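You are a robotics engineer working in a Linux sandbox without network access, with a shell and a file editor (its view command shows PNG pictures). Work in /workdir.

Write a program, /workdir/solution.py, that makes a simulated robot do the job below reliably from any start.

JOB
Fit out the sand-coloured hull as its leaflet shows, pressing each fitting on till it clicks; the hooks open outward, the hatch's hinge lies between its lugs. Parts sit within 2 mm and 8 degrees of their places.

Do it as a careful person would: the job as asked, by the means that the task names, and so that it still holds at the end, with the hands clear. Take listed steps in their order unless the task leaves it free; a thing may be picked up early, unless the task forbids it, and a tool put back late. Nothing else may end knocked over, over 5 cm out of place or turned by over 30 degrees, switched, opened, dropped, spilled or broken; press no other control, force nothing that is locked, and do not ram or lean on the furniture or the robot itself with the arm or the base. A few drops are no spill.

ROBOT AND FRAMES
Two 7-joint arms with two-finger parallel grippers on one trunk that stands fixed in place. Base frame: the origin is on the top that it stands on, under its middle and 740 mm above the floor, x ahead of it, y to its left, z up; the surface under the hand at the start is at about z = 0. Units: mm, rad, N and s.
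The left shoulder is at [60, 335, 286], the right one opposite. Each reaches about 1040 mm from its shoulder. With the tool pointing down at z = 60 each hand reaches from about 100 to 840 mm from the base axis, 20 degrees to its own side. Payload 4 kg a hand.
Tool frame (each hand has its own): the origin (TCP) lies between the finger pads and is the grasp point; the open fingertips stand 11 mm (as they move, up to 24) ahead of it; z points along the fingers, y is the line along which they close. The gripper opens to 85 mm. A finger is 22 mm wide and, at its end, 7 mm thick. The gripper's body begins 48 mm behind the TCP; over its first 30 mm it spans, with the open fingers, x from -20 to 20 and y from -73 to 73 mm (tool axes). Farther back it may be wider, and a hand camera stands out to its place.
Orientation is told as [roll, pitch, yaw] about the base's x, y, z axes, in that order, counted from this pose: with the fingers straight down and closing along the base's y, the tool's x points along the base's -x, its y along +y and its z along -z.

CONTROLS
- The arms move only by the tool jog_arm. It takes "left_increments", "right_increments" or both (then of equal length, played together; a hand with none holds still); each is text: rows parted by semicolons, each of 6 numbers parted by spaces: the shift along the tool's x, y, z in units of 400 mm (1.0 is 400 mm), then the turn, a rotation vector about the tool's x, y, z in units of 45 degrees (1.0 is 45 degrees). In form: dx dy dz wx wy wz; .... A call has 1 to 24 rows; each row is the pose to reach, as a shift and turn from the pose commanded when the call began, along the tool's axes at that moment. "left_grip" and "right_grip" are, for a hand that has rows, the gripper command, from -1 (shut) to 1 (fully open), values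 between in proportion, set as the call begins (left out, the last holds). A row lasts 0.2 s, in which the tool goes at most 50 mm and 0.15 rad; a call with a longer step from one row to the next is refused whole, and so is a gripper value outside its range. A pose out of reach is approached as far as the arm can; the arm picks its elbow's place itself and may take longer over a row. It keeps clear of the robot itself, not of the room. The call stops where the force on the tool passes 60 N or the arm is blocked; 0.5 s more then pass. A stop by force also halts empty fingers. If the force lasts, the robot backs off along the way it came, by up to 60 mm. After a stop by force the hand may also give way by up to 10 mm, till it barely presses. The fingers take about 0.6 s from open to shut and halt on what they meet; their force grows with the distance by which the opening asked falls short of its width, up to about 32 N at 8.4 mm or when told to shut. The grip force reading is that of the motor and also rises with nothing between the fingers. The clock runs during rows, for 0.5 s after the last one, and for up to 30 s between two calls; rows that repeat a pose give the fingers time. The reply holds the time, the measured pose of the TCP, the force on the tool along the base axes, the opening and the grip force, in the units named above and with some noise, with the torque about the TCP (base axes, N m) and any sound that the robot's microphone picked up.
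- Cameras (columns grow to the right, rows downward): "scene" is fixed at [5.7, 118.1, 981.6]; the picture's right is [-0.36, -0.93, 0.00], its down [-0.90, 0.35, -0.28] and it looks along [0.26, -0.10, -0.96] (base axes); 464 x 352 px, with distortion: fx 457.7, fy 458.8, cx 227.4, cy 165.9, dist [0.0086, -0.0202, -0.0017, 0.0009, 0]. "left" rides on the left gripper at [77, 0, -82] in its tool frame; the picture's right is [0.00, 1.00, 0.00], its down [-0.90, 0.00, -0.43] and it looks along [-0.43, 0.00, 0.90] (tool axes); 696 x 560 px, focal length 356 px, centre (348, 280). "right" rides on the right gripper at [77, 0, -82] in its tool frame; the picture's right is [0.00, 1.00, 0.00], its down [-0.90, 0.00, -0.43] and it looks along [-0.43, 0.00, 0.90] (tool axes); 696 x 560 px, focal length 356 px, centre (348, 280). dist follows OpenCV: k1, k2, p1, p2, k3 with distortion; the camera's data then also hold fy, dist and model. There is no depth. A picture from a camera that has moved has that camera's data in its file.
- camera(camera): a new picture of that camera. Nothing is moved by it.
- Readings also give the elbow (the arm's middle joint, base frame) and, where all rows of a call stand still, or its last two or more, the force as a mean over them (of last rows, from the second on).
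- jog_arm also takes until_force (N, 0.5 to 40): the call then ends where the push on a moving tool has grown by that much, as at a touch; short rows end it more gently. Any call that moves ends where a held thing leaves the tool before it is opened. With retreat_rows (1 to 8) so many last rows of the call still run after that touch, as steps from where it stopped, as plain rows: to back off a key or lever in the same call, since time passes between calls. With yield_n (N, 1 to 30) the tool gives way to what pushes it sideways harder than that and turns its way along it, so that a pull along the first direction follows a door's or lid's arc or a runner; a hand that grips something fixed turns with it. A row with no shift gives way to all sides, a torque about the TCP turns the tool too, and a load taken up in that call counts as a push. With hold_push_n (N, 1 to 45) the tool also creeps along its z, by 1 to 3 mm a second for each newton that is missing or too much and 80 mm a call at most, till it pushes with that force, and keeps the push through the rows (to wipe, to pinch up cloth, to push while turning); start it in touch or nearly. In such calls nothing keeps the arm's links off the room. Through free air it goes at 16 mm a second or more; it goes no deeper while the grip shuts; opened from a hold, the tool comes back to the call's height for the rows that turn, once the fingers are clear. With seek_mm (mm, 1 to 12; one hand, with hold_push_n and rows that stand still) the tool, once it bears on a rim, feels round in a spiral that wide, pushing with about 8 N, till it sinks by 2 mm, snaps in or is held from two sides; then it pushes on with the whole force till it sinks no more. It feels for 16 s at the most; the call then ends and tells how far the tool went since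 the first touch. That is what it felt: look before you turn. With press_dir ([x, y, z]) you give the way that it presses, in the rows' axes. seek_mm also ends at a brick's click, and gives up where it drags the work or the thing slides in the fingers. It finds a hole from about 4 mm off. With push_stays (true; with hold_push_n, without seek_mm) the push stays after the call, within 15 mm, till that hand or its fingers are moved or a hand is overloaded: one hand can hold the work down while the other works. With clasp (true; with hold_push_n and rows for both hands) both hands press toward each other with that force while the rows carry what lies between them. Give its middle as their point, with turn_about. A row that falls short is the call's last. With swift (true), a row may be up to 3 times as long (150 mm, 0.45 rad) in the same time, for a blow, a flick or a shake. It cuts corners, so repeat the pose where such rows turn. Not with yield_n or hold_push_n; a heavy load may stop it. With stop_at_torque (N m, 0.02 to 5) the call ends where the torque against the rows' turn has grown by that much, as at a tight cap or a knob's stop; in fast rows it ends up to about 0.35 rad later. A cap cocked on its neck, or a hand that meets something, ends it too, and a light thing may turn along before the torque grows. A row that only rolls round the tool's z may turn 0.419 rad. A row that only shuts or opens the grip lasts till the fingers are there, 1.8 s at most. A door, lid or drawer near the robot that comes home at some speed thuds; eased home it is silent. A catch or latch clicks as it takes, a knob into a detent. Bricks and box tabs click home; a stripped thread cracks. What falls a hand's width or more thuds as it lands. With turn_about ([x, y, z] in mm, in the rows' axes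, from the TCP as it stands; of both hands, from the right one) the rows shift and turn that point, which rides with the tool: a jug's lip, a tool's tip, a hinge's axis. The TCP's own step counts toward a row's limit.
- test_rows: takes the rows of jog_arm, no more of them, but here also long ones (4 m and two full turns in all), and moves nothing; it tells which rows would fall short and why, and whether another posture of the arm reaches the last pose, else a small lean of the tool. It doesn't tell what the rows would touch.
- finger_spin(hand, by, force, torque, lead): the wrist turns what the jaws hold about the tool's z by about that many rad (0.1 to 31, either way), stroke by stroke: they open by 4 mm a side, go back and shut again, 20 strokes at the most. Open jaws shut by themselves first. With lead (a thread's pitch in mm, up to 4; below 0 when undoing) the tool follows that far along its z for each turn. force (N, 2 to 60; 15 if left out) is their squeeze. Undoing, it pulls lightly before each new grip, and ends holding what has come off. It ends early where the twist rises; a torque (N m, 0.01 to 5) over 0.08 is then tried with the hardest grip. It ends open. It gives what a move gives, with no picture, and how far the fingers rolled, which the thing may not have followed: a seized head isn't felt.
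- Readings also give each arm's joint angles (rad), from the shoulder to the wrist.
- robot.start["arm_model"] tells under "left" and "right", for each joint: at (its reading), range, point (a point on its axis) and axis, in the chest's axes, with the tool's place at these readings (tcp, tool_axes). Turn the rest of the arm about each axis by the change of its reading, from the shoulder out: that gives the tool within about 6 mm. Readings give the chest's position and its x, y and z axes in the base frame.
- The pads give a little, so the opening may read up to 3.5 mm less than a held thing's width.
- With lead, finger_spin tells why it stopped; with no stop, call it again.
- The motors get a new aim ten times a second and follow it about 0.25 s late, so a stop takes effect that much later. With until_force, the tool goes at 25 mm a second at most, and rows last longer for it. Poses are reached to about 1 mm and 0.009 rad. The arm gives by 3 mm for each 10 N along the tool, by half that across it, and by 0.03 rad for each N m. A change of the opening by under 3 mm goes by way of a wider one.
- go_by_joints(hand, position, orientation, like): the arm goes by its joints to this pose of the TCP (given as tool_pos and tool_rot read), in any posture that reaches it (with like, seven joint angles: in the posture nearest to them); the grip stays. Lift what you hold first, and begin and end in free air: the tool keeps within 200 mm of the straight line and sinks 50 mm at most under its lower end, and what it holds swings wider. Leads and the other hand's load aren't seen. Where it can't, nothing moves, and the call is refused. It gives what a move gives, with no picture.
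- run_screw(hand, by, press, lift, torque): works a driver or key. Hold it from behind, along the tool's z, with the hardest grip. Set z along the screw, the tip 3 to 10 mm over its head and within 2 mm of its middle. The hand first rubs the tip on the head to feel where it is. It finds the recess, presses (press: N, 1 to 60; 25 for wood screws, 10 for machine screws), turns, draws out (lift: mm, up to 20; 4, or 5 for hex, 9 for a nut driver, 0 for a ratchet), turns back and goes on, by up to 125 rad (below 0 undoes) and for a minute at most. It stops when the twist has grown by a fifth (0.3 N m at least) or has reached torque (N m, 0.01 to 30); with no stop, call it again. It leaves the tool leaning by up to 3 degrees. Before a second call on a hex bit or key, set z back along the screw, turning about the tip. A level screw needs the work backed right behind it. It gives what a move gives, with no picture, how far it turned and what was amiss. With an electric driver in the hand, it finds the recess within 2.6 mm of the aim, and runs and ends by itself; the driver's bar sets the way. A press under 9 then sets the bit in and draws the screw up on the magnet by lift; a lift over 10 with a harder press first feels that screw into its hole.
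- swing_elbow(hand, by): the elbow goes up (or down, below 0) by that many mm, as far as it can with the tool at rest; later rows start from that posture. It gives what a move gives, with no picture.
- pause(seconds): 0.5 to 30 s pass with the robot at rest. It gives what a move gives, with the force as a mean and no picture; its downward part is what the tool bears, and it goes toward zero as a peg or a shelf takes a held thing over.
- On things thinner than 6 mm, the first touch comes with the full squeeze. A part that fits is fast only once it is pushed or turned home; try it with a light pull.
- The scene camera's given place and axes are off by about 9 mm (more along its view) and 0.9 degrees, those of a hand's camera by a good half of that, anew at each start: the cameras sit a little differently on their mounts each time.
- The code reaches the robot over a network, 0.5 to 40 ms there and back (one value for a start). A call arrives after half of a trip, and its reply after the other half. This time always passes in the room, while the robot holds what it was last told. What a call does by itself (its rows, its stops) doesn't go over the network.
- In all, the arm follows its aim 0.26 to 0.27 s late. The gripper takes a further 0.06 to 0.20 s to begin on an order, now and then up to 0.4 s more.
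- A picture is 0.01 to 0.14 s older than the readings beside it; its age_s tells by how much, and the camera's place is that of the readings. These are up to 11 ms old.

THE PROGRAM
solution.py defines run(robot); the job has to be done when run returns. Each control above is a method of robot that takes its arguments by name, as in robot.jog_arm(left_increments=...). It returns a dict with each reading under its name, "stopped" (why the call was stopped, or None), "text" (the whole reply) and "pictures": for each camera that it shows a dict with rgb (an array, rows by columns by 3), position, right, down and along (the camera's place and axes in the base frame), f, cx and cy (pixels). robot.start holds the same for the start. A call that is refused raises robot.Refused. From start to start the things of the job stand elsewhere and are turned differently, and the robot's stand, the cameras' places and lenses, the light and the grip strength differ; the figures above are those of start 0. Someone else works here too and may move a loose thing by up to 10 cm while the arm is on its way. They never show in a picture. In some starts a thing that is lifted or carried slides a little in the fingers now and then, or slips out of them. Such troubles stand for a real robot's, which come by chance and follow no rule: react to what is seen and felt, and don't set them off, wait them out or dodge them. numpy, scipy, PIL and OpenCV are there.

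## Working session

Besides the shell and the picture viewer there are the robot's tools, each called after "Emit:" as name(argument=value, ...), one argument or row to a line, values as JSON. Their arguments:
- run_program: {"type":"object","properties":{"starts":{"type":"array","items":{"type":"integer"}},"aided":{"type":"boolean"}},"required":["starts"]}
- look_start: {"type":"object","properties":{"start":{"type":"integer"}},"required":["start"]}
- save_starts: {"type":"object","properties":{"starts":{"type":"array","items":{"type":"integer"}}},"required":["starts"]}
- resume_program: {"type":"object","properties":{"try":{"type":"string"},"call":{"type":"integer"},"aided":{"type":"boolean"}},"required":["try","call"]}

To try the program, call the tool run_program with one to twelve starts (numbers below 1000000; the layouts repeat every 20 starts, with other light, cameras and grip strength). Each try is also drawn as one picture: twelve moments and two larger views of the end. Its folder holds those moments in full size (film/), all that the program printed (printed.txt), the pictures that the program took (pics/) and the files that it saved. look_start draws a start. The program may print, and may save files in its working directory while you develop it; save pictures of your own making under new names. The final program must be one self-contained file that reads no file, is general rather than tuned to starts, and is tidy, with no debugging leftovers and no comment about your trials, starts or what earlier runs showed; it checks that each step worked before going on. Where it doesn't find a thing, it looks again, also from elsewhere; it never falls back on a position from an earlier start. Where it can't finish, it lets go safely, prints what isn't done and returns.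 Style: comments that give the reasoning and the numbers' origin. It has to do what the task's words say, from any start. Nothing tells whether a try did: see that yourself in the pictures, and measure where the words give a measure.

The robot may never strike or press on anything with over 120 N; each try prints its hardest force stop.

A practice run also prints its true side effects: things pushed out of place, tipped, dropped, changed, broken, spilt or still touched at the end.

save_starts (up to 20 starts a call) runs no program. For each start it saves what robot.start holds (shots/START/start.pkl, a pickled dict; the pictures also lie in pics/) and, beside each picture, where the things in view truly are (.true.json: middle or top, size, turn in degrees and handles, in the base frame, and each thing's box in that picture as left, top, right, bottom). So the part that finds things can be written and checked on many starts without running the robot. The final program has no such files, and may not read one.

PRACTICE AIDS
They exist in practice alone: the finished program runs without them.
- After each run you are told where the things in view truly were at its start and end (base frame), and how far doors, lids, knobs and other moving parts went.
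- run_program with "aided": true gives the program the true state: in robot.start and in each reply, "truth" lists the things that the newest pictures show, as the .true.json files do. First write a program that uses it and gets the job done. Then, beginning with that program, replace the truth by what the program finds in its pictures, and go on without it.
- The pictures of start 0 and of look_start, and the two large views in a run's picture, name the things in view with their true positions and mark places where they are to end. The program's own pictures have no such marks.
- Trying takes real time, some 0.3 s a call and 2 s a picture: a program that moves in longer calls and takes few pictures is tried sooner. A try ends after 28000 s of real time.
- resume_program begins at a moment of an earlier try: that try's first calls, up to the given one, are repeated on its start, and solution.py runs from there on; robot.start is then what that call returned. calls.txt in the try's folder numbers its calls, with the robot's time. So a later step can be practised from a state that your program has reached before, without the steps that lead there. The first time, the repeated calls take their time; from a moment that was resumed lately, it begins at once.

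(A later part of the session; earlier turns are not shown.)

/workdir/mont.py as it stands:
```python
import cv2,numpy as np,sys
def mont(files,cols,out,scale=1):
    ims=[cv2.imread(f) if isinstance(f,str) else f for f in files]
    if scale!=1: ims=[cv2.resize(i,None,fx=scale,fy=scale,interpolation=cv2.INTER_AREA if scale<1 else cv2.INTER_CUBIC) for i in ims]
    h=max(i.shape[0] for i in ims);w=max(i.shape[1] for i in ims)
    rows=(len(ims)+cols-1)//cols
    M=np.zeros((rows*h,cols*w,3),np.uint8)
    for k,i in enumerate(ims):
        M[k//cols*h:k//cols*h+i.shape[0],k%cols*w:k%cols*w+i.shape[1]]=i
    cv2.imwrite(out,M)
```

```bash
cd /workdir; cat src/d_arm* src/e_plan*
```

```text
# ----------------------------------------------------------------------- arms

UPRIGHT = np.diag([-1.0, 1, -1])  # the tool's axes at roll = pitch = yaw = 0
LINKS = (420.8, 314.4, 309.5)  # shoulder to elbow to wrist to TCP, from the robot's arm model
LOWER = np.array([-3.054, -2.199, -3.054, 0.035, -3.054, -2.042, -3.054])  # joint limits, likewise
UPPER = np.array([3.054, 2.199, 3.054, 2.531, 3.054, 2.042, 3.054])
OPEN = 85.0


class Setback(Exception):
    """This attempt has failed; the next one starts with a fresh look."""


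class Blocked(Setback):
    """There is no way to a pose, and nothing has moved."""


class Dropped(Setback):
    """The fitting is no longer in the fingers."""


def about_z(angle):
    c, s = np.cos(angle), np.sin(angle)
    return np.array([[c, -s, 0], [s, c, 0], [0, 0, 1]])


def about_y(angle):
    c, s = np.cos(angle), np.sin(angle)
    return np.array([[c, 0, s], [0, 1, 0], [-s, 0, c]])


def raised(pose, by):
    return frame(Z * by) @ pose


def backed(tool, by):
    return tool @ frame(-Z * by)


class Link:
    """The line to the robot; it keeps the latest readings and all that was heard."""

    def __init__(self, robot):
        self.robot, self.readings, self.sounds = robot, dict(robot.start), []

    def call(self, control, **arguments):
        try:
            reply = getattr(self.robot, control)(**arguments)
        except self.robot.Refused as refusal:
            raise Blocked(str(refusal)) from refusal
        self.readings.update(reply)
        for line in re.findall(r"heard: (.*)", reply["text"]):
            self.sounds += re.findall(r"snap|click|pop", line)
        return reply


class Arm:
    """One arm: its kinematics, its camera and its plain moves."""

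    def __init__(self, link, hand):
        self.link, self.hand, self.camera = link, hand, Camera()
        side = 1 if hand == "left" else -1
        self.shoulder = np.array([60, 330 * side, 285.8])
        self.signs = np.array([-side, 1, side, 1, side, 1, side])
        self.holding = None  # the width of what is in the fingers

    def reading(self, name):
        return np.array(self.link.readings[f"{self.hand}_{name}"], float)

    @property
    def tool(self):
        return frame(self.reading("tool_pos"), Rotation.from_euler("xyz", self.reading("tool_rot")).as_matrix() @ UPRIGHT)

    @property
    def joints(self):
        return self.reading("joint angles")

    @property
    def opening(self):
        return float(np.clip(self.reading("grip_width"), 0, OPEN))

    def forward(self, joints):
        """The tool's pose, and the links as balls.  The links' small sideways offsets are left out."""
        angles, axes, ends = joints * self.signs, np.eye(3), [self.shoulder]
        for i, length in enumerate(LINKS):
            axes = axes @ about_z(angles[2 * i]) @ about_y(angles[2 * i + 1])
            ends.append(ends[-1] + axes[:, 2] * length)
        centres = np.vstack([np.linspace(ends[0], ends[1], 7)[3:], np.linspace(ends[1], ends[2], 6)[1:],
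                             np.linspace(ends[2], ends[3], 7)[1:4]])
        return frame(ends[3], axes @ about_z(angles[6] + np.pi)), balls(centres, [62] * 5 + [56] * 5 + [50] * 2)

    def solve(self, tool, swivel):
        """The elbow-up joints for a pose, with the upper arm's own turn given; None if out of reach."""
        upper, fore, hand = LINKS
        wrist = tool[:3, 3] - hand * tool[:3, 2] - self.shoulder
        bend = (wrist @ wrist - upper ** 2 - fore ** 2) / (2 * upper * fore)
        if not -1 < bend < 0.97:  # nearly stretched, the arm is too soft and too slow
            return None
        elbow, third = np.arccos(bend), swivel * self.signs[2]
        x, y, z = about_z(third) @ [fore * np.sin(elbow), 0, upper + fore * bend]
        if abs(wrist[2]) > np.hypot(x, z):
            return None
        second = np.arccos(wrist[2] / np.hypot(x, z)) - np.arctan2(x, z)
        first = np.arctan2(wrist[1], wrist[0]) - np.arctan2(y, x * np.cos(second) + z * np.sin(second))
        rest = (about_z(first) @ about_y(second) @ about_z(third) @ about_y(elbow)).T @ tool[:3, :3] @ about_z(np.pi)
        fifth = np.arctan2(rest[1, 2], rest[0, 2])
        fifth -= np.pi * np.sign(fifth) * (abs(fifth) > 2.4)  # bend the wrist the other way rather than wind it up
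        rest = about_z(fifth).T @ rest
        angles = [first, second, third, elbow, fifth, np.arctan2(rest[0, 2], rest[2, 2]), np.arctan2(rest[1, 0], rest[1, 1])]
        joints = (angles * self.signs + np.pi) % (2 * np.pi) - np.pi
        return joints if ((joints > LOWER + 0.06) & (joints < UPPER - 0.06)).all() else None

    def posture(self, tool, obstacles, also=()):
        """Joints for a pose that keep the links clear and also serve some poses near it; None if there are none."""
        for swivel in (0, 0.35, -0.35, 0.7, -0.7, 1.1, -1.1):
            every = [self.solve(pose, swivel) for pose in (tool, *also)]
            if all(q is not None and abs(q - every[0]).max() < 1 for q in every):
                # 0.2 rad of the last joint's range stay in hand for corrections on the spot.
                if abs(every[0][6]) < UPPER[6] - 0.2 and obstacles.gap(self.forward(every[0])[1]) > 10:
                    return every[0]
        return None

    def clear(self, stations, cloud, obstacles, margin, tight_ends=True):
        """Whether the way through some (tool, joints) stations, going by the joints, keeps a margin."""
        samples, run = [], [0]
        for (a, qa), (b, qb) in itertools.pairwise(stations):
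            slips = a[:3, 3] - self.forward(qa)[0][:3, 3], b[:3, 3] - self.forward(qb)[0][:3, 3]
            length = norm(b[:3, 3] - a[:3, 3]) + 80 * abs(qb - qa).max()
            for t in np.linspace(0, 1, int(length / 8) + 2):
                samples.append((run[-1] + t * length, qa + t * (qb - qa), slips[0] + t * (slips[1] - slips[0])))
            run.append(run[-1] + length)

        def gap(joints, slip):
            tool, links = self.forward(joints)
            return min(obstacles.gap(carried(frame(slip) @ tool, cloud)), obstacles.gap(links) + 8)

        # Near its ends the way may be as tight as the ends themselves are.
        first, last = (gap(*samples[i][1:]) - 1 if tight_ends else margin for i in (0, -1))
        return all(gap(joints, slip) > min(margin, first + 0.2 * max(s - 35, 0), last + 0.2 * max(run[-1] - s - 35, 0))
                   for s, joints, slip in samples[::4] + samples)

    def act(self, control, **arguments):
        """Call a control, and notice if what was held has gone."""
        reply = self.link.call(control, **arguments)
        if self.holding and ("left the tool" in reply["text"] or self.opening < self.holding - 4):
            self.holding = None
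            raise Dropped("it slipped out of the fingers")
        return reply

    def go(self, tool, joints=None, within=2.0):
        """Go by the joints, which is more exact than rows, and make sure of having arrived."""
        like = self.joints if joints is None else joints
        for _ in range(3):
            reply = self.act("go_by_joints", hand=self.hand, position=tool[:3, 3].tolist(), like=like.tolist(),
                             orientation=Rotation.from_matrix(tool[:3, :3] @ UPRIGHT).as_euler("xyz").tolist())
            off = norm(difference(self.tool, tool) * [1, 1, 1, 20, 20, 20])
            if reply["stopped"] and "left the tool" not in reply["text"]:
                break
            if off < within:
                return
        if off > 2.5:
            raise Setback(f"the {self.hand} arm was stopped on its way")

    def jog(self, shifts, **options):
        """Rows of shifts, given along the base axes."""
        rows = ";".join("%.5f %.5f %.5f 0 0 0" % tuple(shift @ self.tool[:3, :3] / 400) for shift in shifts)
        return self.act("jog_arm", **{f"{self.hand}_increments": rows}, **options)

    def feel(self, shift, force):
        """Move in a straight line, but stop at a touch; tells whether there was one."""
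        count = int(norm(shift) / 45) + 1
        return bool(self.jog([shift * (i + 1) / count for i in range(count)], until_force=force)["stopped"])

    def push(self, direction, force, rows=12, **options):
        self.jog(np.zeros((rows, 3)), hold_push_n=force, press_dir=(direction @ self.tool[:3, :3]).tolist(), **options)

    def grip(self, opening):
        self.holding = None
        for _ in range(2):  # the report of a late slip halts the fingers once
            if not self.jog(np.zeros((1, 3)), **{f"{self.hand}_grip": min(opening / OPEN, 1) * 2 - 1})["stopped"]:
                break

    def view(self):
        self.act("pause", seconds=0.5)  # a picture is up to 0.14 s old, so the arm must have been still
        picture = self.act("camera", camera=self.hand)["pictures"][self.hand]
        return View(picture, self.camera, self.tool, self.opening)

    def follow(self, stations):
        for tool, joints in stations:
            if norm(difference(tool, self.tool) * [1, 1, 1, 50, 50, 50]) > 1.5 or abs(joints - self.joints).max() > 0.2:
                self.go(tool, joints)

    def station(self, tool, near):
        """(tool, joints) with a posture close to `near`, or None."""
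        for change in (0, 0.2, -0.2):
            joints = self.solve(tool, near[2] + change)
            if joints is not None and abs(joints - near).max() < 1.2:
                return tool, joints
        return None

    def swing(self, start, end, cloud, obstacles):
        """Stations of a free move: straight, or up, across and down, or round about; None if blocked."""
        def ways():
            yield [end]
            for rise in (0, 40, 90, 160, 250):
                top = max(start[0][2, 3], end[0][2, 3]) + rise
                yield [self.station(raised(tool, top - tool[2, 3]), joints) for tool, joints in (start, end)] + [end]
            random = np.random.default_rng(0)
            ups = [self.station(raised(tool, max(150 - tool[2, 3], 0)), joints) or (tool, joints) for tool, joints in (start, end)]
            for spread in np.linspace(0.1, 0.5, 80):
                joints = ups[0][1] + random.uniform(0.2, 0.8) * (ups[1][1] - ups[0][1]) + random.normal(0, spread, 7)
                joints = np.clip(joints, LOWER + 0.2, UPPER - 0.2)
                yield [ups[0], (self.forward(joints)[0], joints), ups[1], end]

        return next((way for way in ways() if all(way) and self.clear([start, *way], cloud, obstacles, 15)), None)

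    def glide(self, start, end, via, cloud, obstacles):
        """Stations of a carry that stays low, so that what slips does not fall far; None if blocked."""
        corners = np.array([start[0][:3, 3], *via, end[0][:3, 3]])
        places = [corners[0]]
        for a, b in itertools.pairwise(corners):
            places += list(np.linspace(a, b, int(norm((b - a)[:2]) / 70) + 2)[1:])
        run = np.r_[0, np.cumsum(norm(np.diff(places, axis=0)[:, :2], axis=1) + 1)]
        postures = [start[1] + t * (end[1] - start[1]) for t in run / run[-1]]

        def at(i, height):
            return self.station(frame((*places[i][:2], height), self.forward(postures[i])[0][:3, :3]), postures[i])

        lowest, heights = min(corners[0][2], corners[-1][2]), [corners[0][2]]
        for i in range(len(places) - 1):
            for height in np.arange(lowest, 260, 8):
                a, b = at(i, height), at(i + 1, height)
                if a and b and self.clear([a, b], cloud, obstacles, 9, tight_ends=False):
                    heights.append(height)
                    break
            else:
                return None
        heights.append(corners[-1][2])
        stations = [at(i, max(pair)) for i, pair in enumerate(itertools.pairwise(heights))] + [end]
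        return stations if all(stations) else None

    def rest(self):
        """The station of the arm stood up high on its own side, out of the way and out of sight."""
        joints = np.array([0.12, 0, 0, 1.1, 0, 1.1, np.clip(self.joints[6], -2.5, 2.5)])
        return self.forward(joints)[0], joints


# --------------------------------------------------------------------- grasps

FINGER_GAP = 1.2  # the least room at the fingers: what the pictures and the arm may be off together
STEEPEST = 58 * DEG  # leaning farther, the gripper's body comes down to the table
APPROACH = 30  # from this far back the hand goes in a straight line


@functools.cache
def grasps(kind):
    """Every way to hold a fitting: the tool's poses in its frame, the widths, and how poor each hold is."""
    poses, widths, costs = [], [], []
    offset, depth = grid(np.arange(-15, 16, 3), np.r_[2.5:10:0.5, 10:36:1.5]).T
    for rank, (closing, width, points) in enumerate(kind.pinches):
        middle = points.mean(0)
        points, spots = points - middle, kind.shape.spots - middle
        proud = spots[abs(spots @ closing) > width / 2 + 0.7]  # the pads must not meet these first
        for angle in np.arange(0, 360, 10) * DEG:
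            along = turn(closing * angle) @ (-Z if abs(closing[2]) < 0.5 else X)
            side = np.cross(closing, along)
            tip = (points @ along).min() + depth

            def between(some, margin):
                return (abs(some @ side - offset[:, None]) < 11 + margin) & (some @ along < tip[:, None] + margin)

            held = between(points, 0)
            area = held.sum(1)
            centre = held @ points / np.maximum(area, 1)[:, None] + middle
            lever = abs(np.cross(centre, closing)[:, 2])
            # Best is a large patch, in the middle of the pads and in line with the push; a square
            # centimetre is plenty.  The first pinch is the one the camera sees the fitting best in.
            cost = (-np.log(np.clip(area, 1, 100) / min(len(points), 100)) + 0.03 * lever + 0.02 * abs(offset)
                    + 0.01 * depth + 0.4 * (rank > 0 and kind is not WHEEL))
            for i in np.flatnonzero((area >= 10) & ~between(proud, 2).any(1) & (tip - (spots @ along).min() < 55)):
                origin = middle + side * offset[i] + along * (tip[i] - tip_lead(width))
                poses += [frame(origin, np.c_[s * side, s * closing, along]) for s in (1, -1)]
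                widths += [width] * 2
                costs += [cost[i]] * 2
    return np.array(poses), np.array(widths), np.array(costs)


def leaning(tools, widths):
    """A cost for each tool pose that grows with its lean; infinite if the fingers would meet the table."""
    x, y, z, height = tools[:, 2].T
    tilt = np.arccos(np.clip(-z, -1, 1))
    lowest = height + z * tip_lead(widths) - 11 * abs(x) - (widths / 2 + 7) * abs(y)
    return np.where((tilt < STEEPEST) & (lowest > FINGER_GAP + TABLE.high[2]), (tilt / (50 * DEG)) ** 2 + abs(y), np.inf)


def room(tool, width, spares, obstacles):
    """(spare opening, least gap) for the hand to come in, shut and leave again; None if it does not fit."""
    shut = obstacles.gap(carried(tool, hand_cloud(width)), 5)
    options = []
    for spare in spares:
        gap = shut
        for back in (0, 6, 15, APPROACH):
            if gap >= FINGER_GAP:
                gap = obstacles.gap(carried(backed(tool, back), hand_cloud(width + spare)), gap)
        if gap >= FINGER_GAP:
            options.append((min(gap, spare / 2), spare, gap))
    return max(options)[1:] if options else None


@dataclass
class Goal:
    """Where a fitting may be taken: any of several poses that share one cost."""
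    cost: float
    poses: list
    seat: bool = False


@dataclass
class Stop:
    """One end of a transfer: the fitting's pose, the arm's joints and the fingers' spare opening."""
    pose: np.ndarray
    joints: np.ndarray
    spare: float
    cost: float


@dataclass
class Transfer:
    arm: Arm
    grasp: np.ndarray
    width: float
    pick: Stop
    place: Stop
    seat: bool


def reach(arm, pose, grasp, width, spares, obstacles):
    """The Stop at which an arm holds a fitting that stands at `pose`, or None."""
    tool = pose @ grasp
    if arm.solve(tool, 0) is None and arm.solve(tool, 0.7) is None and arm.solve(tool, -0.7) is None:
        return None
    fit = room(tool, width, spares, obstacles)
    joints = fit and arm.posture(tool, obstacles, also=(backed(tool, APPROACH), raised(tool, APPROACH)))
    if joints is None:
        return None
    return Stop(pose, joints, fit[0], 0.07 * (5 - min(fit[1], fit[0] / 2)) + 0.2 * abs(joints[2]))


def release(arm, goal, grasp, width, obstacles):
    """The first Stop among a goal's poses that an arm can reach with a given grasp, or None."""
    stops = (reach(arm, pose, grasp, width, (8, 4), obstacles) for pose in goal.poses)
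    return next(filter(None, stops), None)


def can_right(kind, pose, arms):
    """Whether a hand can lean toward the side of a fitting that is to come up next, as it must to turn it."""
    if pose[2, 2] > 0.5:
        return True
    top = pose[:3, :3] @ (Z if pose[2, 2] > -0.5 else -kind.stands[1])
    along = -unit(Z + 1.2 * top)
    closing = unit(np.cross(Z, top))
    tools = [frame(pose[:3, 3] * [1, 1, 0] + 10 * Z - 22 * along, np.c_[np.cross(s * closing, along), s * closing, along])
             for s in (1, -1)]
    return any(obstacles.gap(carried(tool, PALM)) > 5 and arm.posture(tool, obstacles, [raised(tool, APPROACH)]) is not None
               for arm, _, obstacles in arms for tool in tools)


def plan(kind, pose, goals, arms, jitter):
    """The cheapest Transfer of a fitting to one of the goals, or None.

    arms: (arm, cost of using it, its obstacles).  jitter varies the choice after a setback.
    """
    poses, widths, costs = grasps(kind)
    costs = costs + 0.5 * leaning(pose @ poses, widths) + jitter(len(costs))
    picks, best, found = {}, np.inf, None
    for goal in sorted(goals, key=lambda goal: goal.cost):
        totals, patience = costs + goal.cost + leaning(goal.poses[0] @ poses, widths), 3000
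        for i, (arm, extra, obstacles) in itertools.product(np.argsort(totals), arms):
            if totals[i] > best - 0.1 or totals[i] == np.inf or patience < 0:
                break
            if totals[i] + extra < best - 0.1:
                if (arm, i) not in picks:
                    picks[arm, i] = reach(arm, pose, poses[i], widths[i], (14, 7), obstacles)
                pick = picks[arm, i]
                place = pick and release(arm, goal, poses[i], widths[i], obstacles)
                patience -= len(goal.poses) if pick else 0
                if place:
                    cost = totals[i] + extra + pick.cost + place.cost + 0.02 * abs(pick.joints - place.joints).max()
                    if cost < best:
                        best, found = cost, Transfer(arm, poses[i], widths[i], pick, place, goal.seat)
    return found
```

```bash
cd /workdir; cat src/f_job*
```

```text
# -------------------------------------------------------------------- the job

EYE = np.array([77.0, 0, -82])  # a hand camera's place in its tool frame
SIGHT = about_y(-17 * DEG) @ Z  # the middle of that part of its picture which the fingers leave free
ATTEMPTS = 14  # for one step; turning a fitting over takes three of them


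@dataclass(eq=False)
class Thing:
    """A fitting that is not yet known to be fast on the hull."""
    kind: Kind
    pose: np.ndarray

    @property
    def middle(self):
        return apply(self.pose, self.kind.shape.middle)


def around(place, by):
    return (place[0] - by, place[0] + by), (place[1] - by, place[1] + by)


def within(place, area):
    return all(low < value < high for value, (low, high) in zip(place, area))


class Job:
    def __init__(self, robot):
        self.link = Link(robot)
        self.arms = [Arm(self.link, "left"), Arm(self.link, "right")]  # the one at work comes first
        self.hull = self.rack = None
        self.loose, self.fitted = [], {}  # fitted: step's number -> (kind, seat)
        self.carrying = None  # (kind, its pose in the tool frame)
        self.last_seen = None  # where a fitting was when it went missing
        self.setbacks = self.heard = 0  # setbacks in this step, and the number of sounds before it
        self.random = np.random.default_rng(0)

    # ---- what stands where

    def solids(self, without=None):
        """All that is known to be there; `without` is a Thing, HULL or RACK."""
        solids = TRUNK + list(COLUMNS.values())
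        if self.hull is not None:
            solids += NEIGHBOURS.at(self.hull) + (HULL.at(self.hull) if without is not HULL else [])
            solids += [s for kind, seat in self.fitted.values() for s in kind.shape.at(self.hull @ seat)]
        if self.rack is not None and without is not RACK:
            solids += RACK.at(self.rack)
        return solids + [s for thing in self.loose if thing is not without for s in thing.kind.shape.at(thing.pose)]

    def obstacles(self, arm, without=None):
        other, = (a for a in self.arms if a is not arm)
        cloud = np.vstack([other.forward(other.joints)[1], balls([other.tool[:3, 3]], 60), balls([apply(other.tool, -90 * Z)], 90)])
        cubes = [Solid("any", box(-r, r, -r, r, -r, r) + centre) for *centre, r in cloud]
        return Obstacles(self.solids(without) + cubes + [TABLE])

    @property
    def bench(self):
        """The part of the table where fittings may lie: from the robot to the leaflet, from the other kit to the wall."""
        x, y = self.hull[:2, 3]
        return (0, x + 130), (y - 450, y + 380)

    # ---- getting about

    def cloud(self, arm):
        cloud = hand_cloud(arm.opening)
        if arm.holding:
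            kind, held = self.carrying
            cloud = np.vstack([cloud, carried(held, kind.cloud)])
        return cloud

    def travel(self, arm, tool, joints, via=()):
        start, end = (arm.tool, arm.joints), (tool, joints)
        cloud, obstacles = self.cloud(arm), self.obstacles(arm)
        way = arm.holding and arm.glide(start, end, via, cloud, obstacles) or arm.swing(start, end, cloud, obstacles)
        if not way:
            raise Blocked("no free way there")
        arm.follow(way)

    def stow(self, arm):
        try:
            self.travel(arm, *arm.rest())
        except Blocked:  # too near something for the bounds used here: straight up is free
            if arm.tool[2, 3] < 250:
                arm.feel(Z * (250 - arm.tool[2, 3]), 10)
            arm.go(*arm.rest())

    def use(self, arm):
        """Let this arm work, with the other one out of its way."""
        if arm is not self.arms[0]:
            self.stow(self.arms[0])
            self.arms.reverse()
        if not arm.camera.calibrated:
            self.calibrate(arm)

    # ---- looking

    def vantage(self, arm, target, distance, azimuth, taken):
        """(tool, joints) from which the camera sees a target, unlike the eyes already `taken`; or None."""
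        obstacles, cloud = self.obstacles(arm), hand_cloud(OPEN)
        options = grid([1, 1.25, 1.55], [0, 25, -25, 50, -50, 90, -90, 135, -135, 180], [35, 22, 45], [0, 40, -40, 90, -90, 180])
        for far, swerve, slant, spin in sorted(options, key=lambda o: 150 * o[0] + abs(o[1]) + 2 * abs(o[2] - 35) + 0.2 * abs(o[3])):
            outward = about_z(azimuth + swerve * DEG) @ about_y(slant * DEG) @ Z
            if any(unit(eye - target) @ outward > np.cos(24 * DEG) for eye in taken):
                continue
            axes = about_z(azimuth + (swerve + spin + 180) * DEG) @ UPRIGHT
            axes = aligned(axes @ SIGHT, -outward) @ axes
            eye = target + outward * distance * far
            tool = frame(eye - axes @ EYE, axes)
            joints = arm.posture(tool, obstacles)
            if (joints is not None and obstacles.gap(carried(tool, cloud)) > 20
                    and cast(obstacles.solids, eye, -outward[None])[0][0] > distance * far - 45):
                return tool, joints
        return None

    def look(self, arm, target, distance, azimuths):
        """Views of a target from about these azimuths (degrees), as many as the arm can get."""
        if arm.opening < OPEN - 5:
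            arm.grip(OPEN)
        views = []
        for azimuth in azimuths:
            station = self.vantage(arm, np.array(target, float), distance, azimuth * DEG, [v.eye for v in views])
            if station:
                with contextlib.suppress(Blocked):
                    self.travel(arm, *station)
                    views.append(arm.view())
        return views

    def look_round(self, target, distance, azimuths=(60, 180, 300)):
        """Views from several sides; other ones after each setback, and by the other arm if need be."""
        azimuths = np.array(azimuths) + (0, 20, -20, 45)[self.setbacks % 4]
        for arm in list(self.arms):
            self.use(arm)
            facing = np.arctan2(*arm.tool[1::-1, 0]) / DEG % 360
            views = self.look(arm, target, distance, azimuths[::1 if facing < azimuths.mean() else -1])
            if len(views) >= 2:
                return views
        raise Setback("no view of the place")

    def find_hull(self):
        """The hull's rough pose, from the pictures at hand or else from new ones."""
        pictures = self.link.readings["pictures"]
        views = [View(pictures[a.hand], a.camera, a.tool, a.opening) for a in self.arms if a.hand in pictures]
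        for target in ([400, 50, 0], [400, 250, 0], [300, -150, 0], None):
            evidence = [Evidence(view, []) for view in views]
            pose, seen = find_slab(evidence, "sand", (85, 265), 51, ((150, 650), (-350, 450)))
            if seen > 0.6:
                self.hull = pose
                return
            if target:
                self.stow(self.arms[1])
                views += self.look(self.arms[0], target, 480, [180])
        raise Setback("the hull is not to be seen")

    def calibrate(self, arm):
        """Fit a camera's mounting error and the hull's pose together, from views all round the hull."""
        first = not any(a.camera.calibrated for a in self.arms)
        for distance in (210, 260):
            views = [view for y, azimuths in ((-130, (-90, -170)), (0, (180,)), (130, (170, 90)), (-60, (70,)))
                     for view in self.look(arm, apply(self.hull, [0, y, 45]), distance, azimuths)]
            modes = freedom((8, 8, 0.5), (0.1, 0.1, 3)) if first else freedom((1, 1, 0.2), (0.05, 0.05, 0.3))
            fits = []
            for yaw in (0, np.pi)[:1 + first]:  # seen roughly, its two ends are alike
                arm.camera.mount = np.eye(4)
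                pose, matched = refine(HULL, self.hull @ frame(axes=about_z(yaw)), modes, views, [],
                                       (20, 14, 9, 6, 4, 3, 2, 2), arm.camera)
                fits.append((matched, yaw, pose, arm.camera.mount))
            matched, _, pose, arm.camera.mount = max(fits)
            if matched > 0.5 and len(views) >= 3:
                self.hull, arm.camera.calibrated = pose, True
                return
        raise Setback(f"the {arm.hand} camera could not be matched to the hull")

    def track_hull(self, views, extra=()):
        """The hull has about a millimetre of play in its cradle, so every view of it is used."""
        others = self.solids(HULL)[len(TRUNK):] + list(extra)
        pose, matched = refine(HULL, self.hull, freedom((0.7, 0.7, 0), (0, 0, 0.25)), views, others, (4, 3, 2))
        if matched > 0.4:
            self.hull = pose

    def track_rack(self, views, evidence):
        pose, seen = find_slab(evidence, "white", (48, 220), 5, self.bench, self.rack)
        slide = freedom((0.3, 0.3, 0), (0, 0, 0.2)) if pose is self.rack else freedom((3, 3, 0), (0, 0, 2))
        self.rack = refine(RACK, pose, slide, views, self.solids(RACK), (6, 4, 3))[0] if seen > 0.45 else None

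    def study(self, views, area):
        """Bring all that is known up to date with these views; fittings within the area are found anew."""
        self.track_hull(views)
        self.loose = [thing for thing in self.loose if agreement(thing.kind, thing.pose, views, self.solids(thing)) > 0.4]
        before = [thing for thing in self.loose if within(thing.middle, area)]
        self.loose = [thing for thing in self.loose if thing not in before]
        evidence = [Evidence(view, self.solids(RACK)) for view in views]
        self.track_rack(views, evidence)
        for e in evidence:
            e.explain(RACK.at(self.rack) if self.rack is not None else [])
        kinds = [kind for kind in KINDS if self.needed(kind)]
        for place in sightings(evidence, area):
            found = recognise(kinds, place, evidence, self.solids())
            if found:
                self.loose.append(Thing(*found))
                for e in evidence:
                    e.explain(found[0].shape.at(found[1]))
        # What was there before, and is neither found nor seen to be gone, is taken to be there still.
        self.loose += [old for old in before if all(norm(old.middle - new.middle) > 12 for new in self.loose)]

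    def needed(self, kind):
        return sum(k is kind and number not in self.fitted for number, (k, _) in enumerate(STEPS))

    def missing(self, kind):
        return self.needed(kind) - sum(thing.kind is kind for thing in self.loose)

    def survey(self):
        """Look over the whole bench, in two rows of overlapping views."""
        arm, ((x0, x1), (y0, y1)) = self.arms[0], self.bench
        rows = np.linspace(y1 - 130, y0 + 190, 4)
        views = []
        for x, azimuth, ys in ((x0 + 0.65 * (x1 - x0), 180, rows), (x0 + 0.3 * (x1 - x0), 0, rows[::-1])):
            for y in ys:
                views += self.look(arm, [x, y, 0], 340, [azimuth + 40 * (self.setbacks % 3)])
        self.study(views, self.bench)

    def search(self, kind):
        """Look for a missing fitting: where it was last, then all over, then closely round the hull."""
        if self.last_seen is not None:
            place, self.last_seen = self.last_seen * [1, 1, 0] + 15 * Z, None
            self.study(self.look_round(place, 240), around(place, 130))
        if self.missing(kind) > 0:
            self.survey()
        for x, y in grid([-60, 60], [-150, 0, 150]):
            if self.missing(kind) > 0:
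                place = apply(self.hull, [x, y, 35])
                self.study(self.look_round(place, 200), around(place, 90))

    def inspect(self, kind, seat):
        """Choose a fitting of this kind and look at it closely."""
        if self.missing(kind) > 0 and (self.last_seen is not None or self.missing(kind) == self.needed(kind)):
            self.search(kind)
        place = (self.hull @ seat)[:3, 3]
        things = [thing for thing in self.loose if thing.kind is kind]
        if not things:
            raise Setback("it is not to be found")
        # The nearest first, which also clears away any that has fallen by the seat.
        thing = min(things, key=lambda t: norm(t.middle - place) + 40 * self.setbacks * self.random.random())
        self.last_seen = thing.middle
        side = np.arctan2(*thing.pose[1::-1, 1]) / DEG % 180  # square to its y, the box shows its straps
        self.study(self.look_round(thing.middle, 180, side + np.array([0, 90, 180]) + 90 * (1 - 2 * (side > 90))),
                   around(thing.middle, 24))
        things = [t for t in self.loose if t.kind is kind and norm(t.middle - thing.middle) < 30]
        if not things:
            raise Setback("it is no longer where it was")
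        self.last_seen = None
        return min(things, key=lambda t: norm(t.middle - thing.middle))

    # ---- handling

    def options(self, thing):
        """(arm, cost of using it, its obstacles) for each arm; changing arms takes time."""
        return [(arm, 0.8 * i, self.obstacles(arm, thing)) for i, arm in enumerate(self.arms)]

    def stands(self, thing):
        """Goals on free patches of the table; the nearer to upright the fitting comes to stand, the cheaper."""
        kind = thing.kind
        spots = grid(np.arange(120, 400, 15), np.arange(-240, 400, 15), [3])
        free = np.min([solid.distance(spots) for solid in self.solids(thing)], 0)
        stretch = np.max([abs(norm(spots[:, :2] - arm.shoulder[:2], axis=1) - 450) for arm in self.arms], 0)
        merit = np.minimum(free, 110) - 0.5 * np.maximum(stretch - 130, 0) - 0.08 * norm(spots - thing.middle, axis=1)
        merit[free < kind.shape.radius + 10] = -np.inf
        chosen = []
        while len(chosen) < 3 and merit.max() > -np.inf:
            chosen.append(spots[merit.argmax()] * [1, 1, 0])
            merit[norm(spots - chosen[-1], axis=1) < 70] = -np.inf
        goals, arms = [], self.options(thing)
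        for down in kind.stands:
            poses = [frame(spot, about_z(yaw * DEG)) @ kind.lying(down) for spot in chosen
                     for yaw in self.random.permutation(12) * 30]
            poses = [pose for pose in poses if can_right(kind, pose, arms)]
            if poses:  # merely shifting it, no more upright than before, is the last resort
                goals.append(Goal(6 + 3 * down[2] + 10 * (-down[2] < thing.pose[2, 2] + 0.5), poses))
        return goals

    def detour(self, start, end):
        """Corners of a way that is short, and shortest over the hull, where a fall would be worst."""
        a, b = apply(inverse(self.hull), [start, end])[:, :2]
        corners = [(-120, 230 * np.sign(a[1])), (-120, b[1]), (-120, 230 * np.sign(b[1])), (b[0], 230 * np.sign(b[1]))]

        def toll(way):
            legs = [np.linspace(p, q, 40) for p, q in itertools.pairwise([a, *way, b])]
            return sum(norm(leg[-1] - leg[0]) * (1 + 3 * (abs(leg) < [100, 210]).all(1).mean()) + 15 for leg in legs)

        best = min((way for count in range(4) for way in itertools.combinations(corners, count)), key=toll)
        return [apply(self.hull, [*corner, 0]) + (end - apply(self.hull, [*b, 0])) for corner in best]

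    def pick(self, thing, transfer):
        arm, kind, grasp = transfer.arm, thing.kind, transfer.grasp
        self.use(arm)
        self.travel(arm, backed(thing.pose @ grasp, APPROACH), transfer.pick.joints)
        arm.grip(transfer.width + transfer.pick.spare)
        # It may have been moved meanwhile.
        view, others = arm.view(), self.solids(thing)
        self.loose.remove(thing)
        self.last_seen = thing.middle
        pose, matched = refine(kind.shape, thing.pose, freedom((0.5, 0.5, 0.1), (0.2, 0.2, 1)), [view], others, (4, 3, 2))
        if matched < 0.35 or agreement(kind, pose, [view], others) < 0.7:
            raise Setback("it is no longer where it was")
        if arm.feel(backed(pose @ grasp, 2.5)[:3, 3] - arm.tool[:3, 3], 4):
            raise Setback("the fingers met something on the way down")
        arm.go(pose @ grasp, within=0.6)
        arm.grip(max(transfer.width - 9, 0))  # the full squeeze, but no further should it pop out
        if abs(arm.opening - transfer.width) > 3.5:  # the pads' give
            arm.grip(transfer.width + transfer.pick.spare)
            raise Setback("the fingers did not close on it")
        arm.holding, self.carrying = arm.opening, (kind, inverse(grasp))
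        arm.go(raised(arm.tool, 18))
        self.measure(arm)

    def measure(self, arm):
        """Find how the fitting lies in the fingers, where it may have slid or tipped."""
        kind, held = self.carrying
        view, tool = arm.view(), arm.tool
        pose, axes = tool @ held, tool[:3, :3]
        pads = apply(tool, Z * (tip_lead(arm.opening) - 6)) - pose[:3, 3]
        # The pads centre and square it; it can slide, mostly downward, and turn between them.
        modes = np.c_[freedom((0.7, 0.2, 0.7), (0.5, 4, 0.5), axes, pads), np.r_[3 * np.cross(axes[:, 1], np.cross(Z, axes[:, 1])), 0, 0, 0],
                      np.r_[0, 0, 0, pose[:3, 2] * 2 * DEG * (kind is HATCH)]]
        others = self.solids()
        found, matched = refine(kind.shape, pose, modes, [view], others, (9, 6, 4, 3, 2))
        if matched < 0.6:
            far, more = refine(kind.shape, pose, 3 * modes, [view], others, (24, 16, 10, 6, 4, 3, 2))
            found = far if more > matched + 0.15 else found
        if agreement(kind, found, [view], others) < 0.7:
            raise Setback("it lies askew in the fingers")
        self.carrying = kind, inverse(tool) @ found
        self.track_hull([view], kind.shape.at(found))

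    def carry(self, arm, pose, joints, height):
        """Take the fitting to some height above a pose."""
        tool = raised(pose, height) @ inverse(self.carrying[1])
        self.travel(arm, *(arm.station(tool, joints) or (tool, joints)), self.detour(arm.tool[:3, 3], tool[:3, 3]))
        self.measure(arm)

    def let_go(self, arm, spare):
        """Open, draw back, and note where the fitting was left."""
        kind, held = self.carrying
        thing = Thing(kind, arm.tool @ held)
        arm.grip(arm.opening + spare)
        self.loose.append(thing)
        self.last_seen = None
        arm.go(backed(arm.tool, APPROACH))
        return thing

    def set_down(self, arm, stop):
        self.carry(arm, stop.pose, stop.joints, 12)
        arm.go(raised(stop.pose, 2.5) @ inverse(self.carrying[1]))
        arm.feel(-Z * 6, 1.5)
        self.let_go(arm, stop.spare)

    @property
    def clicked(self):
        """Whether the last sound in this step was a click, and not that of something coming loose again."""
        return self.link.sounds[self.heard:][-1:] in (["snap"], ["click"])

    def insert(self, arm, stop):
        """Press the fitting on with the fingers that hold it, and leave it there."""
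        kind, seat = self.carrying[0], inverse(self.hull) @ stop.pose
        self.carry(arm, stop.pose, stop.joints, kind.entry + 9)

        def proud():
            return (arm.tool @ self.carrying[1] - self.hull @ seat)[2, 3]

        for feel_round in (False, False, True, True):
            arm.go(raised(self.hull @ seat, kind.entry + 1.5) @ inverse(self.carrying[1]), within=0.35)
            arm.push(-Z, 6)
            if not self.clicked and proud() < kind.entry - 4:  # it has entered, and is only tight
                arm.push(-Z, 14)
            elif not self.clicked and feel_round:
                arm.push(-Z, 10, rows=2, seek_mm=3)
            if self.clicked or proud() < 2:
                return self.let_go(arm, stop.spare)
            arm.go(raised(arm.tool, kind.entry + 6 - proud()))
            self.measure(arm)
        raise Setback("it does not go on")

    def press(self, thing):
        """Press with the shut fingertips on a fitting that is on its place but has not clicked."""
        top = apply(thing.pose, thing.kind.shape.corners[:, 2].max() * Z)
        for arm, yaw in itertools.product(list(self.arms), (0, 180, 90, 270)):
            tool = frame(top + Z * (tip_lead(0) + 4), about_z(yaw * DEG) @ UPRIGHT)
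            obstacles = self.obstacles(arm, thing)
            joints = arm.posture(tool, obstacles, [raised(tool, APPROACH)])
            if joints is not None and obstacles.gap(carried(raised(tool, -8), hand_cloud(0))) > FINGER_GAP:
                self.use(arm)
                self.travel(arm, raised(tool, APPROACH), joints)
                arm.grip(0)
                arm.go(tool)
                arm.push(-Z, 12)
                arm.go(raised(tool, APPROACH))
                return
        raise Blocked("the fingers cannot get at its top")

    def offset(self, thing, seat):
        """How far a fitting is from a seat: sideways, upward, and the angle."""
        seat = self.hull @ seat
        shift = thing.pose[:3, 3] - seat[:3, 3]
        angle = apart(thing.kind.twins, seat[:3, :3], thing.pose[:3, :3])
        return norm(shift[:2]), shift[2], np.arccos(min(thing.pose[2, 2], 1)) if thing.kind is WHEEL else angle

    def sits(self, thing, seat, views):
        """Whether the views show a fitting on its seat, within the job's 2 mm and 8 degrees."""
        self.track_hull(views)
        kind, others = thing.kind, self.solids(thing)
        modes = freedom((0.7, 0.7, 2), (2, 2, 2 * (kind is not WHEEL)))
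        thing.pose = refine(kind.shape, self.hull @ seat, modes, views, others)[0]
        sideways, upward, angle = self.offset(thing, seat)
        return max(sideways, upward) < 2 and angle < 8 * DEG and agreement(kind, thing.pose, views, others) > 0.7

    def attempt(self, kind, seat):
        """One round of looking and acting; tells whether the fitting is now fast on its seat."""
        thing = self.inspect(kind, seat)
        sideways, upward, angle = self.offset(thing, seat)
        in_place = sideways < 2 and upward < kind.entry - 2 and angle < 8 * DEG
        if not in_place or not self.clicked and self.setbacks % 3 == 2:  # pressing alone has not helped
            self.heard = len(self.link.sounds)
            goals = [Goal(0, [self.hull @ seat @ twin], seat=True) for twin in kind.twins] + self.stands(thing)
            transfer = plan(kind, thing.pose, goals, self.options(thing), lambda n: 0.15 * self.setbacks * self.random.random(n))
            if transfer is None:
                raise Blocked("the fingers cannot get at it")
            self.pick(thing, transfer)
            if not transfer.seat:
                self.set_down(transfer.arm, transfer.place)
                return False
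            thing = self.insert(transfer.arm, transfer.place)
        if not self.clicked:
            self.press(thing)
        if not self.sits(thing, seat, [self.arms[0].view()]):  # if in doubt from here, look from two sides
            if not self.sits(thing, seat, self.look_round(thing.middle, 190, (120, 240))):
                raise Setback("it does not sit on its place")
        if not self.clicked:
            raise Setback("it has not clicked")
        self.loose.remove(thing)
        return True

    def recover(self):
        """After a setback: set down what is still held, and get the hand into free air."""
        arm = self.arms[0]
        if self.carrying and self.last_seen is not None:
            self.last_seen = (arm.tool @ self.carrying[1])[:3, 3]
        with contextlib.suppress(Setback):
            if arm.holding:
                kind, held = self.carrying
                arm.feel(Z * 15, 8)
                obstacles = self.obstacles(arm)
                goals = [goal for goal in self.stands(Thing(kind, arm.tool @ held))
                         if leaning((goal.poses[0] @ inverse(held))[None], arm.opening)[0] < np.inf]
                stop = next(filter(None, (release(arm, goal, inverse(held), arm.opening, obstacles) for goal in goals)), None)
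                if stop:
                    self.set_down(arm, stop)
        with contextlib.suppress(Setback):
            if arm.holding:  # no better place was reached: down to whatever is below
                arm.feel(-Z * arm.tool[2, 3], 2)
                self.let_go(arm, 8)
        self.carrying = None
        if self.obstacles(arm).gap(carried(arm.tool, hand_cloud(OPEN)), 25) < 20:
            arm.feel(Z * 45, 8)

    def fit(self, number):
        """Do one step of the leaflet."""
        self.setbacks, self.heard, reason = 0, len(self.link.sounds), "it could not be brought upright"
        for _ in range(ATTEMPTS):
            try:
                if self.attempt(*STEPS[number]):
                    self.fitted[number] = STEPS[number]
                    self.carrying = None
                    return
            except Setback as setback:
                self.setbacks, reason = self.setbacks + 1, setback
                self.recover()
        raise Setback(f"{STEPS[number][0].name}: {reason}")

    def check(self):
        """Look at the fitted hull once more, and take back into the work whatever has left its seat."""
        views = [view for y in (-130, 0, 130) for view in self.look_round(apply(self.hull, [0, y, 50]), 220, (120, 240))]
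        for number, (kind, seat) in list(self.fitted.items()):
            del self.fitted[number]
            thing = Thing(kind, self.hull @ seat)
            if self.sits(thing, seat, views):
                self.fitted[number] = kind, seat
            else:
                self.loose.append(thing)

    def work(self):
        self.find_hull()
        for arm in self.arms[::-1]:
            self.stow(arm)
        self.use(self.arms[0])
        self.survey()
        for _ in range(3):
            for number in range(len(STEPS)):
                if number not in self.fitted:
                    self.fit(number)
            self.check()
            if len(self.fitted) == len(STEPS):
                break


def run(robot):
    job = Job(robot)
    try:
        job.work()
    except Setback as setback:
        print(f"Stopped: {setback}.")
    with contextlib.suppress(Setback):
        job.recover()
        job.stow(job.arms[0])
    left = [kind.name for number, (kind, _) in enumerate(STEPS) if number not in job.fitted]
    print("Not fitted: " + ", ".join(left) + "." if left else "All ten fittings have clicked on and sit in their places.")
```

```bash
cd /workdir; cat harness.py dev.py; cat t6.py m1.py; ls runs | tail -20
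```

```text
# ======================= dev harness (not part of the final program) =======================
import pickle, time, traceback
np.set_printoptions(suppress=True, precision=2, linewidth=200)
LOG = open('trace.txt', 'w')
PICS = open('views.pkl', 'wb')
G = dict(real={}, n=0, truth={}, job=None, t0=time.time(), views=0, last=None)
def say(*a):
    print('[%d]' % G['n'], *a, file=LOG, flush=True)
def dump(*rec):
    pickle.dump(rec, PICS); PICS.flush()
def show(T):
    return '%s z%s x%s' % (T[:3, 3].round(1), T[:3, 2].round(2), T[:3, 0].round(2))
class Spy:
    def __init__(s, r): s.r = r; s.start = r.start; s.Refused = r.Refused; s.f = open('replies.txt', 'w')
    def __getattr__(s, k):
        def f(**a):
            t = time.time()
            try: r = getattr(s.r, k)(**a)
            except s.Refused as e:
                say('!! refused', k, e, a); raise
            G['n'] += 1; G['real'][k] = G['real'].get(k, 0) + time.time() - t
            s.f.write('#%d %s %s\n%s\n' % (G['n'], k, str(a)[:300], r['text'].split('truth')[0])); s.f.flush()
            if k == 'camera': G['last'] = r.get('truth')
            else:
                for l in r['text'].split('truth')[0].split('\n'):
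                    if l and (not l.startswith(('left_', 'right_', 'left j', 'right j', 'time', 'chest', 'hardest', 'stops so', 'head'))): say('   >>', k, l[:200])
            return r
        return f
def wrap(cls, name, before=None, after=None):
    f = getattr(cls, name) if not isinstance(cls, dict) else cls[name]
    def g(*a, **k):
        if before: before(*a, **k)
        t = time.time()
        try: r = f(*a, **k)
        except Setback as e:
            if name in ('attempt', 'work'): say('XX', name, type(e).__name__, e)
            raise
        if after: after(r, time.time() - t, *a, **k)
        return r
    if isinstance(cls, dict): cls[name] = g
    else: setattr(cls, name, g)
_vinit = View.__init__
def vinit(s, picture, camera, tool, opening):
    _vinit(s, picture, camera, tool, opening)
    s.id = G['views']; G['views'] += 1; s.truth = G['last']; s.call = G['n']
    dump('view', s.id, G['n'], {k: v for k, v in picture.items() if k != 'rgb'}, [a.hand for a in G['job'].arms if a.camera is camera][0], tool, opening, s.truth)
View.__init__ = vinit
def state(j):
    return dict(hull=j.hull, rack=j.rack, loose=[(t.kind.name, t.pose) for t in j.loose], fitted=list(j.fitted),
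                mounts={a.hand: a.camera.mount for a in j.arms}, carrying=j.carrying and (j.carrying[0].name, j.carrying[1]))
TRUE_MID = {'hatch cover': [-5, 0, 5.5]}
def err(kind, pose, truth):
    c = apply(pose, TRUE_MID.get(kind.name, kind.shape.middle))
    T = [t for t in truth or [] if kind.name in t['name']]
    if not T: return 'no truth'
    t = min(T, key=lambda t: norm(t['centre'] - c))
    return 'err %s yaw %.0f/%.0f tilt %.0f/%s' % ((c - t['centre']).round(1), np.arctan2(pose[1, 0], pose[0, 0]) / DEG, t['yaw'], np.arccos(np.clip(pose[2, 2], -1, 1)) / DEG, t['tilt'])
def b_study(j, views, area):
    dump('study', [v.id for v in views], area, state(j)); G['old'] = list(j.loose)
def a_study(r, dt, j, views, area):
    truth = [t for v in views for t in v.truth or []][::-1]
    say('study', [v.id for v in views], '%.1fs' % dt, 'hull', j.hull[:3, 3].round(2), '%.2f' % (np.arctan2(j.hull[1, 0], j.hull[0, 0]) / DEG), 'rack', j.rack is not None and j.rack[:2, 3].round(1), 'n', len(j.loose))
    for t in j.loose:
        if t not in G['old']: say('    +', t.kind.name, t.middle.round(1), err(t.kind, t.pose, truth))
    dump('studied', [v.id for v in views], state(j))
wrap(Job, 'study', b_study, a_study)
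wrap(Job, 'calibrate', lambda j, arm: dump('calibrate', G['views'], state(j)), lambda r, dt, j, arm: (say('calibrated', arm.hand, difference(arm.camera.mount, np.eye(4)) * [1, 1, 1, 1e3, 1e3, 1e3], show(j.hull)), dump('calibrated', G['views'], state(j))))
wrap(Job, 'attempt', lambda j, kind, seat: say('== attempt', kind.name, seat[:3, 3], 'setbacks', j.setbacks, 't', j.link.readings['time_s']), lambda r, dt, *a: say('   ->', r))
wrap(Job, 'work')
def a_plan(r, dt, kind, pose, *a):
    if r is None: return say('plan: none %.1fs' % dt)
    t0, t1 = r.pick.pose @ r.grasp, r.place.pose @ r.grasp
    say('plan %.1fs' % dt, r.arm.hand, 'seat' if r.seat else 'DOWN ' + show(r.place.pose), 'w', r.width, 'tip', apply(r.grasp, Z * tip_lead(r.width)).round(1), 'tilt %.0f/%.0f' % (np.arccos(-t0[2, 2].clip(-1, 1)) / DEG, np.arccos(-t1[2, 2].clip(-1, 1)) / DEG),
        'cam', t1[:3, 0].round(1), 'spare', r.pick.spare, r.place.spare, 'cost %.2f %.2f' % (r.pick.cost, r.place.cost), 'q3', r.pick.joints[2].round(2), r.place.joints[2].round(2))
wrap(globals(), 'plan', None, a_plan)
def b_measure(j, arm): G['held'] = j.carrying[1]; G['hull'] = j.hull; dump('measure', G['views'], state(j))
def a_measure(r, dt, j, arm):
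    k, h = j.carrying
    say('   measure', G['views'] - 1, 'w %.1f m %.2f a %.2f' % (arm.opening, G['matched'], G['agree']), difference(h, G['held']) * [1, 1, 1, 57, 57, 57], err(k, arm.tool @ h, G['last']), 'hull', (difference(j.hull, G['hull']) * 1)[:2])
wrap(Job, 'measure', b_measure, a_measure)
def a_push(r, dt, arm, d, f, **k):
    j = G['job']
    say('   push', f, k, 'foot', j.carrying and apply(inverse(j.hull), (arm.tool @ j.carrying[1])[:3, 3]).round(2), 'F', arm.reading('ft_force'))
wrap(Arm, 'push', None, a_push)
wrap(Job, 'sits', lambda j, t, seat, views: dump('sits', [v.id for v in views], t.kind.name, seat, state(j)), lambda r, dt, j, t, seat, views: say('   sits', r, [v.id for v in views][:2], 'm %.2f a %.2f' % (G['matched'], G['agree']), t.kind.name, np.array(j.offset(t, seat)) * [1, 1, 57], err(t.kind, t.pose, [x for v in views for x in v.truth or []])))
wrap(globals(), 'refine', None, lambda r, dt, shape, *a, **k: shape is not HULL and G.update(matched=r[1]))
wrap(globals(), 'agreement', None, lambda r, dt, *a: G.update(agree=r))
def b_feel(arm, shift, force):
    if force == 4: say('   pickview', G['views'] - 1, 'm %.2f a %.2f' % (G['matched'], G['agree']))
wrap(Arm, 'feel', b_feel)
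wrap(Job, 'press', lambda j, t: say('   PRESS', t.kind.name))
wrap(Job, 'search', lambda j, k: say('   SEARCH', k.name, j.last_seen))
_jinit = Job.__init__
def jinit(s, robot): _jinit(s, robot); G['job'] = s
Job.__init__ = jinit
_run = run
def run(robot):
    try: _run(Spy(robot))
    except Exception:
        say(traceback.format_exc()); print(traceback.format_exc()[-600:])
    say('END real %.0f sim %s' % (time.time() - G['t0'], G['job'].link.readings['time_s']), G['job'].link.sounds, {k: round(v) for k, v in G['real'].items()})
import pickle,time,json,sys,glob
from prog import *
import prog
from mont import mont
np.set_printoptions(suppress=True,precision=2,linewidth=190)
KN={k.name:k for k in KINDS}
def records(run):
    f=open(run+'/views.pkl','rb');R=[]
    while True:
        try: R.append(pickle.load(f))
        except Exception: return R
class Fake:
    Refused=KeyError
    def __init__(s,st): s.start=st
class Log:
    def __init__(s,run):
        s.dir=glob.glob(f'runs/{run}' if 'start' in run else f'runs/{run}*')[0];s.files={tuple(np.round(json.load(open(f))['position'],1))+(f[:-5].split('_')[-1],):f[:-5]+'.png' for f in glob.glob(s.dir+'/pics/*.json')}
        s.R=records(s.dir);s.V={r[1]:r for r in s.R if r[0]=='view'};s.cache={}
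        s.job=Job(Fake(pickle.load(open('shots/0/start.pkl','rb'))));s.arm={a.hand:a for a in s.job.arms}
        for i in (0,1): s.view(i)
        for a in s.job.arms:
            t,q=a.rest();s.job.link.readings[a.hand+'_joint angles']=q;s.job.link.readings[a.hand+'_tool_pos']=t[:3,3]
    def view(s,i):
        if i not in s.cache:
            _,_,call,pic,hand,tool,op,truth=s.V[i]
            if 'rgb' not in pic: pic=dict(pic,rgb=cv2.imread(s.files[tuple(np.round(pic['position'],1))+(hand,)])[:,:,::-1].copy())
            v=View(pic,s.arm[hand].camera,tool,op);v.truth=truth;v.id=i;v.tool=tool;v.opening=op;v.rgb=pic['rgb'];v.hand=hand;s.cache[i]=v
        return s.cache[i]
    def set(s,st):
        j=s.job;j.hull=st['hull'];j.rack=st['rack'];j.loose=[Thing(KN[n],p) for n,p in st['loose']];j.fitted={i:STEPS[i] for i in st['fitted']}
        for h,m in st['mounts'].items(): s.arm[h].camera.mount=m
        j.carrying=st['carrying'] and (KN[st['carrying'][0]],st['carrying'][1]);return j
    def of(s,tag): return [r for r in s.R if r[0]==tag]
def draw(view,items,job=None,scale=1,crop=None,reach=2):
    """items: (shape,pose,others)"""
    im=cv2.resize(view.rgb[:,:,::-1],None,fx=scale,fy=scale,interpolation=cv2.INTER_CUBIC)
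    for shape,pose,others in items:
        P,u,n,c=outline(shape,pose,view,others)
        if not len(P): continue
        d=edge_offsets(view,u,n,c,reach)
        for p,e in zip((u+.5)*scale-.5,d): cv2.circle(im,tuple(np.int32(p*16)),8 if scale<2 else 14,(255,0,255) if np.isnan(e) else (0,255,0) if abs(e)<1 else (0,0,255),-1,shift=4)
    if crop is not None:
        c,r=crop;u=np.clip(view.project(np.array(c,float)),r,np.array([696,560])-r)*scale;r*=scale;x,y=np.int32(u)-int(r);im=im[max(y,0):y+int(2*r),max(x,0):x+int(2*r)].copy()
    cv2.putText(im,str(view.id),(4,16),0,.55,(0,255,255),1)
    return im
def world(j):
    return [(HULL,j.hull,j.solids(HULL))]+([(RACK,j.rack,j.solids(RACK))] if j.rack is not None else [])+[(t.kind.shape,t.pose,j.solids(t)) for t in j.loose]
def classes(v):
    im=np.zeros((560,696,3),np.float32)
    for c,col in dict(red=(0,0,255),green=(0,200,0),sand=(0,200,255),dark=(200,0,200),white=(255,255,255),table=(160,100,0)).items(): im+=v.colour[c][...,None]*np.float32(col)
    return im.clip(0,255).astype(np.uint8)
def recal(L):
    """recalibrate both cameras from the log's calibration views, with the present code"""
    out={}
    for (_,a,s0),(_,b,s1) in zip(L.of('calibrate'),L.of('calibrated')):
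        V=[L.view(i) for i in range(a,b)];cam=V[0].camera;cam.mount=s1['mounts'][V[0].hand]
        p,m=refine(HULL,s1['hull'],freedom((2,2,.5),(.1,.1,1)),V,[],(4,3,2,2),cam);out[V[0].hand]=cam.mount
    for r in L.R:
        if isinstance(r[-1],dict) and 'mounts' in r[-1]: r[-1]['mounts'].update(out)
    return out
# replay the studies of a log with the present code
from dev import *
L=Log(sys.argv[1]);ids=[int(a) for a in sys.argv[2:]]
if sys.argv[1]=='017': recal(L)
TRUE_MID = {'hatch cover': [-5, 0, 5.5]}
def err(kind, pose, truth):
    c = apply(pose, TRUE_MID.get(kind.name, kind.shape.middle))
    T = [t for t in truth or [] if kind.name in t['name']]
    if not T: return 'no truth yaw %.0f tilt %.0f'%(np.arctan2(pose[1, 0], pose[0, 0]) / DEG, np.arccos(np.clip(pose[2, 2], -1, 1)) / DEG)
    t = min(T, key=lambda t: norm(t['centre'] - c))
    return 'err %s yaw %.0f/%.0f tilt %.0f/%s' % ((c - t['centre']).round(1), np.arctan2(pose[1, 0], pose[0, 0]) / DEG, t['yaw'], np.arccos(np.clip(pose[2, 2], -1, 1)) / DEG, t['tilt'])
rack=None
for _,vs,area,st in L.of('study'):
    if ids and vs[0] not in ids: continue
    j=L.set(st);V=[L.view(i) for i in vs];old=list(j.loose)
    if rack is not None: j.rack=rack
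    t=time.time();j.study(V,area);rack=j.rack
    print(vs[0],'%.1fs'%(time.time()-t),'rack',j.rack is not None and j.rack[:2,3],'n',len(old),len(j.loose))
    for t in j.loose:
        if t not in old: print('    +',t.kind.name,t.middle.round(1),err(t.kind,t.pose,[x for v in V for x in v.truth or []][::-1]))
    for i in vs: L.cache.pop(i,None)
from dev import *
L=Log(sys.argv[1]);ids=[int(a) for a in sys.argv[2:]]
ims=[]
for _,i,st in L.of('measure'):
    if i not in ids: continue
    j=L.set(st);v=L.view(i);kind,held=j.carrying
    class A: 
        tool=v.tool;opening=v.opening
        def view(s): return v
    try: j.measure(A())
    except Setback as e: print(i,e)
    p=v.tool@j.carrying[1]
    ims.append(draw(v,[(kind.shape,p,j.solids()),(HULL,j.hull,j.solids(HULL)+kind.shape.at(p))],scale=2.5,crop=(apply(p,kind.shape.middle),125)))
cv2.imwrite('v/a.png',np.vstack([np.hstack(ims[k:k+3]+[ims[0]*0]*(3-len(ims[k:k+3]))) for k in range(0,len(ims),3)]))
013_start17
013_start20
013_start24
013_start29
013_start4
013_start40
013_start8
013_start9
014_start24
015_start24
016_start0
017_start0
018_start1
018_start10
018_start11
018_start13
018_start18
018_start19
018_start4
018_start5
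```

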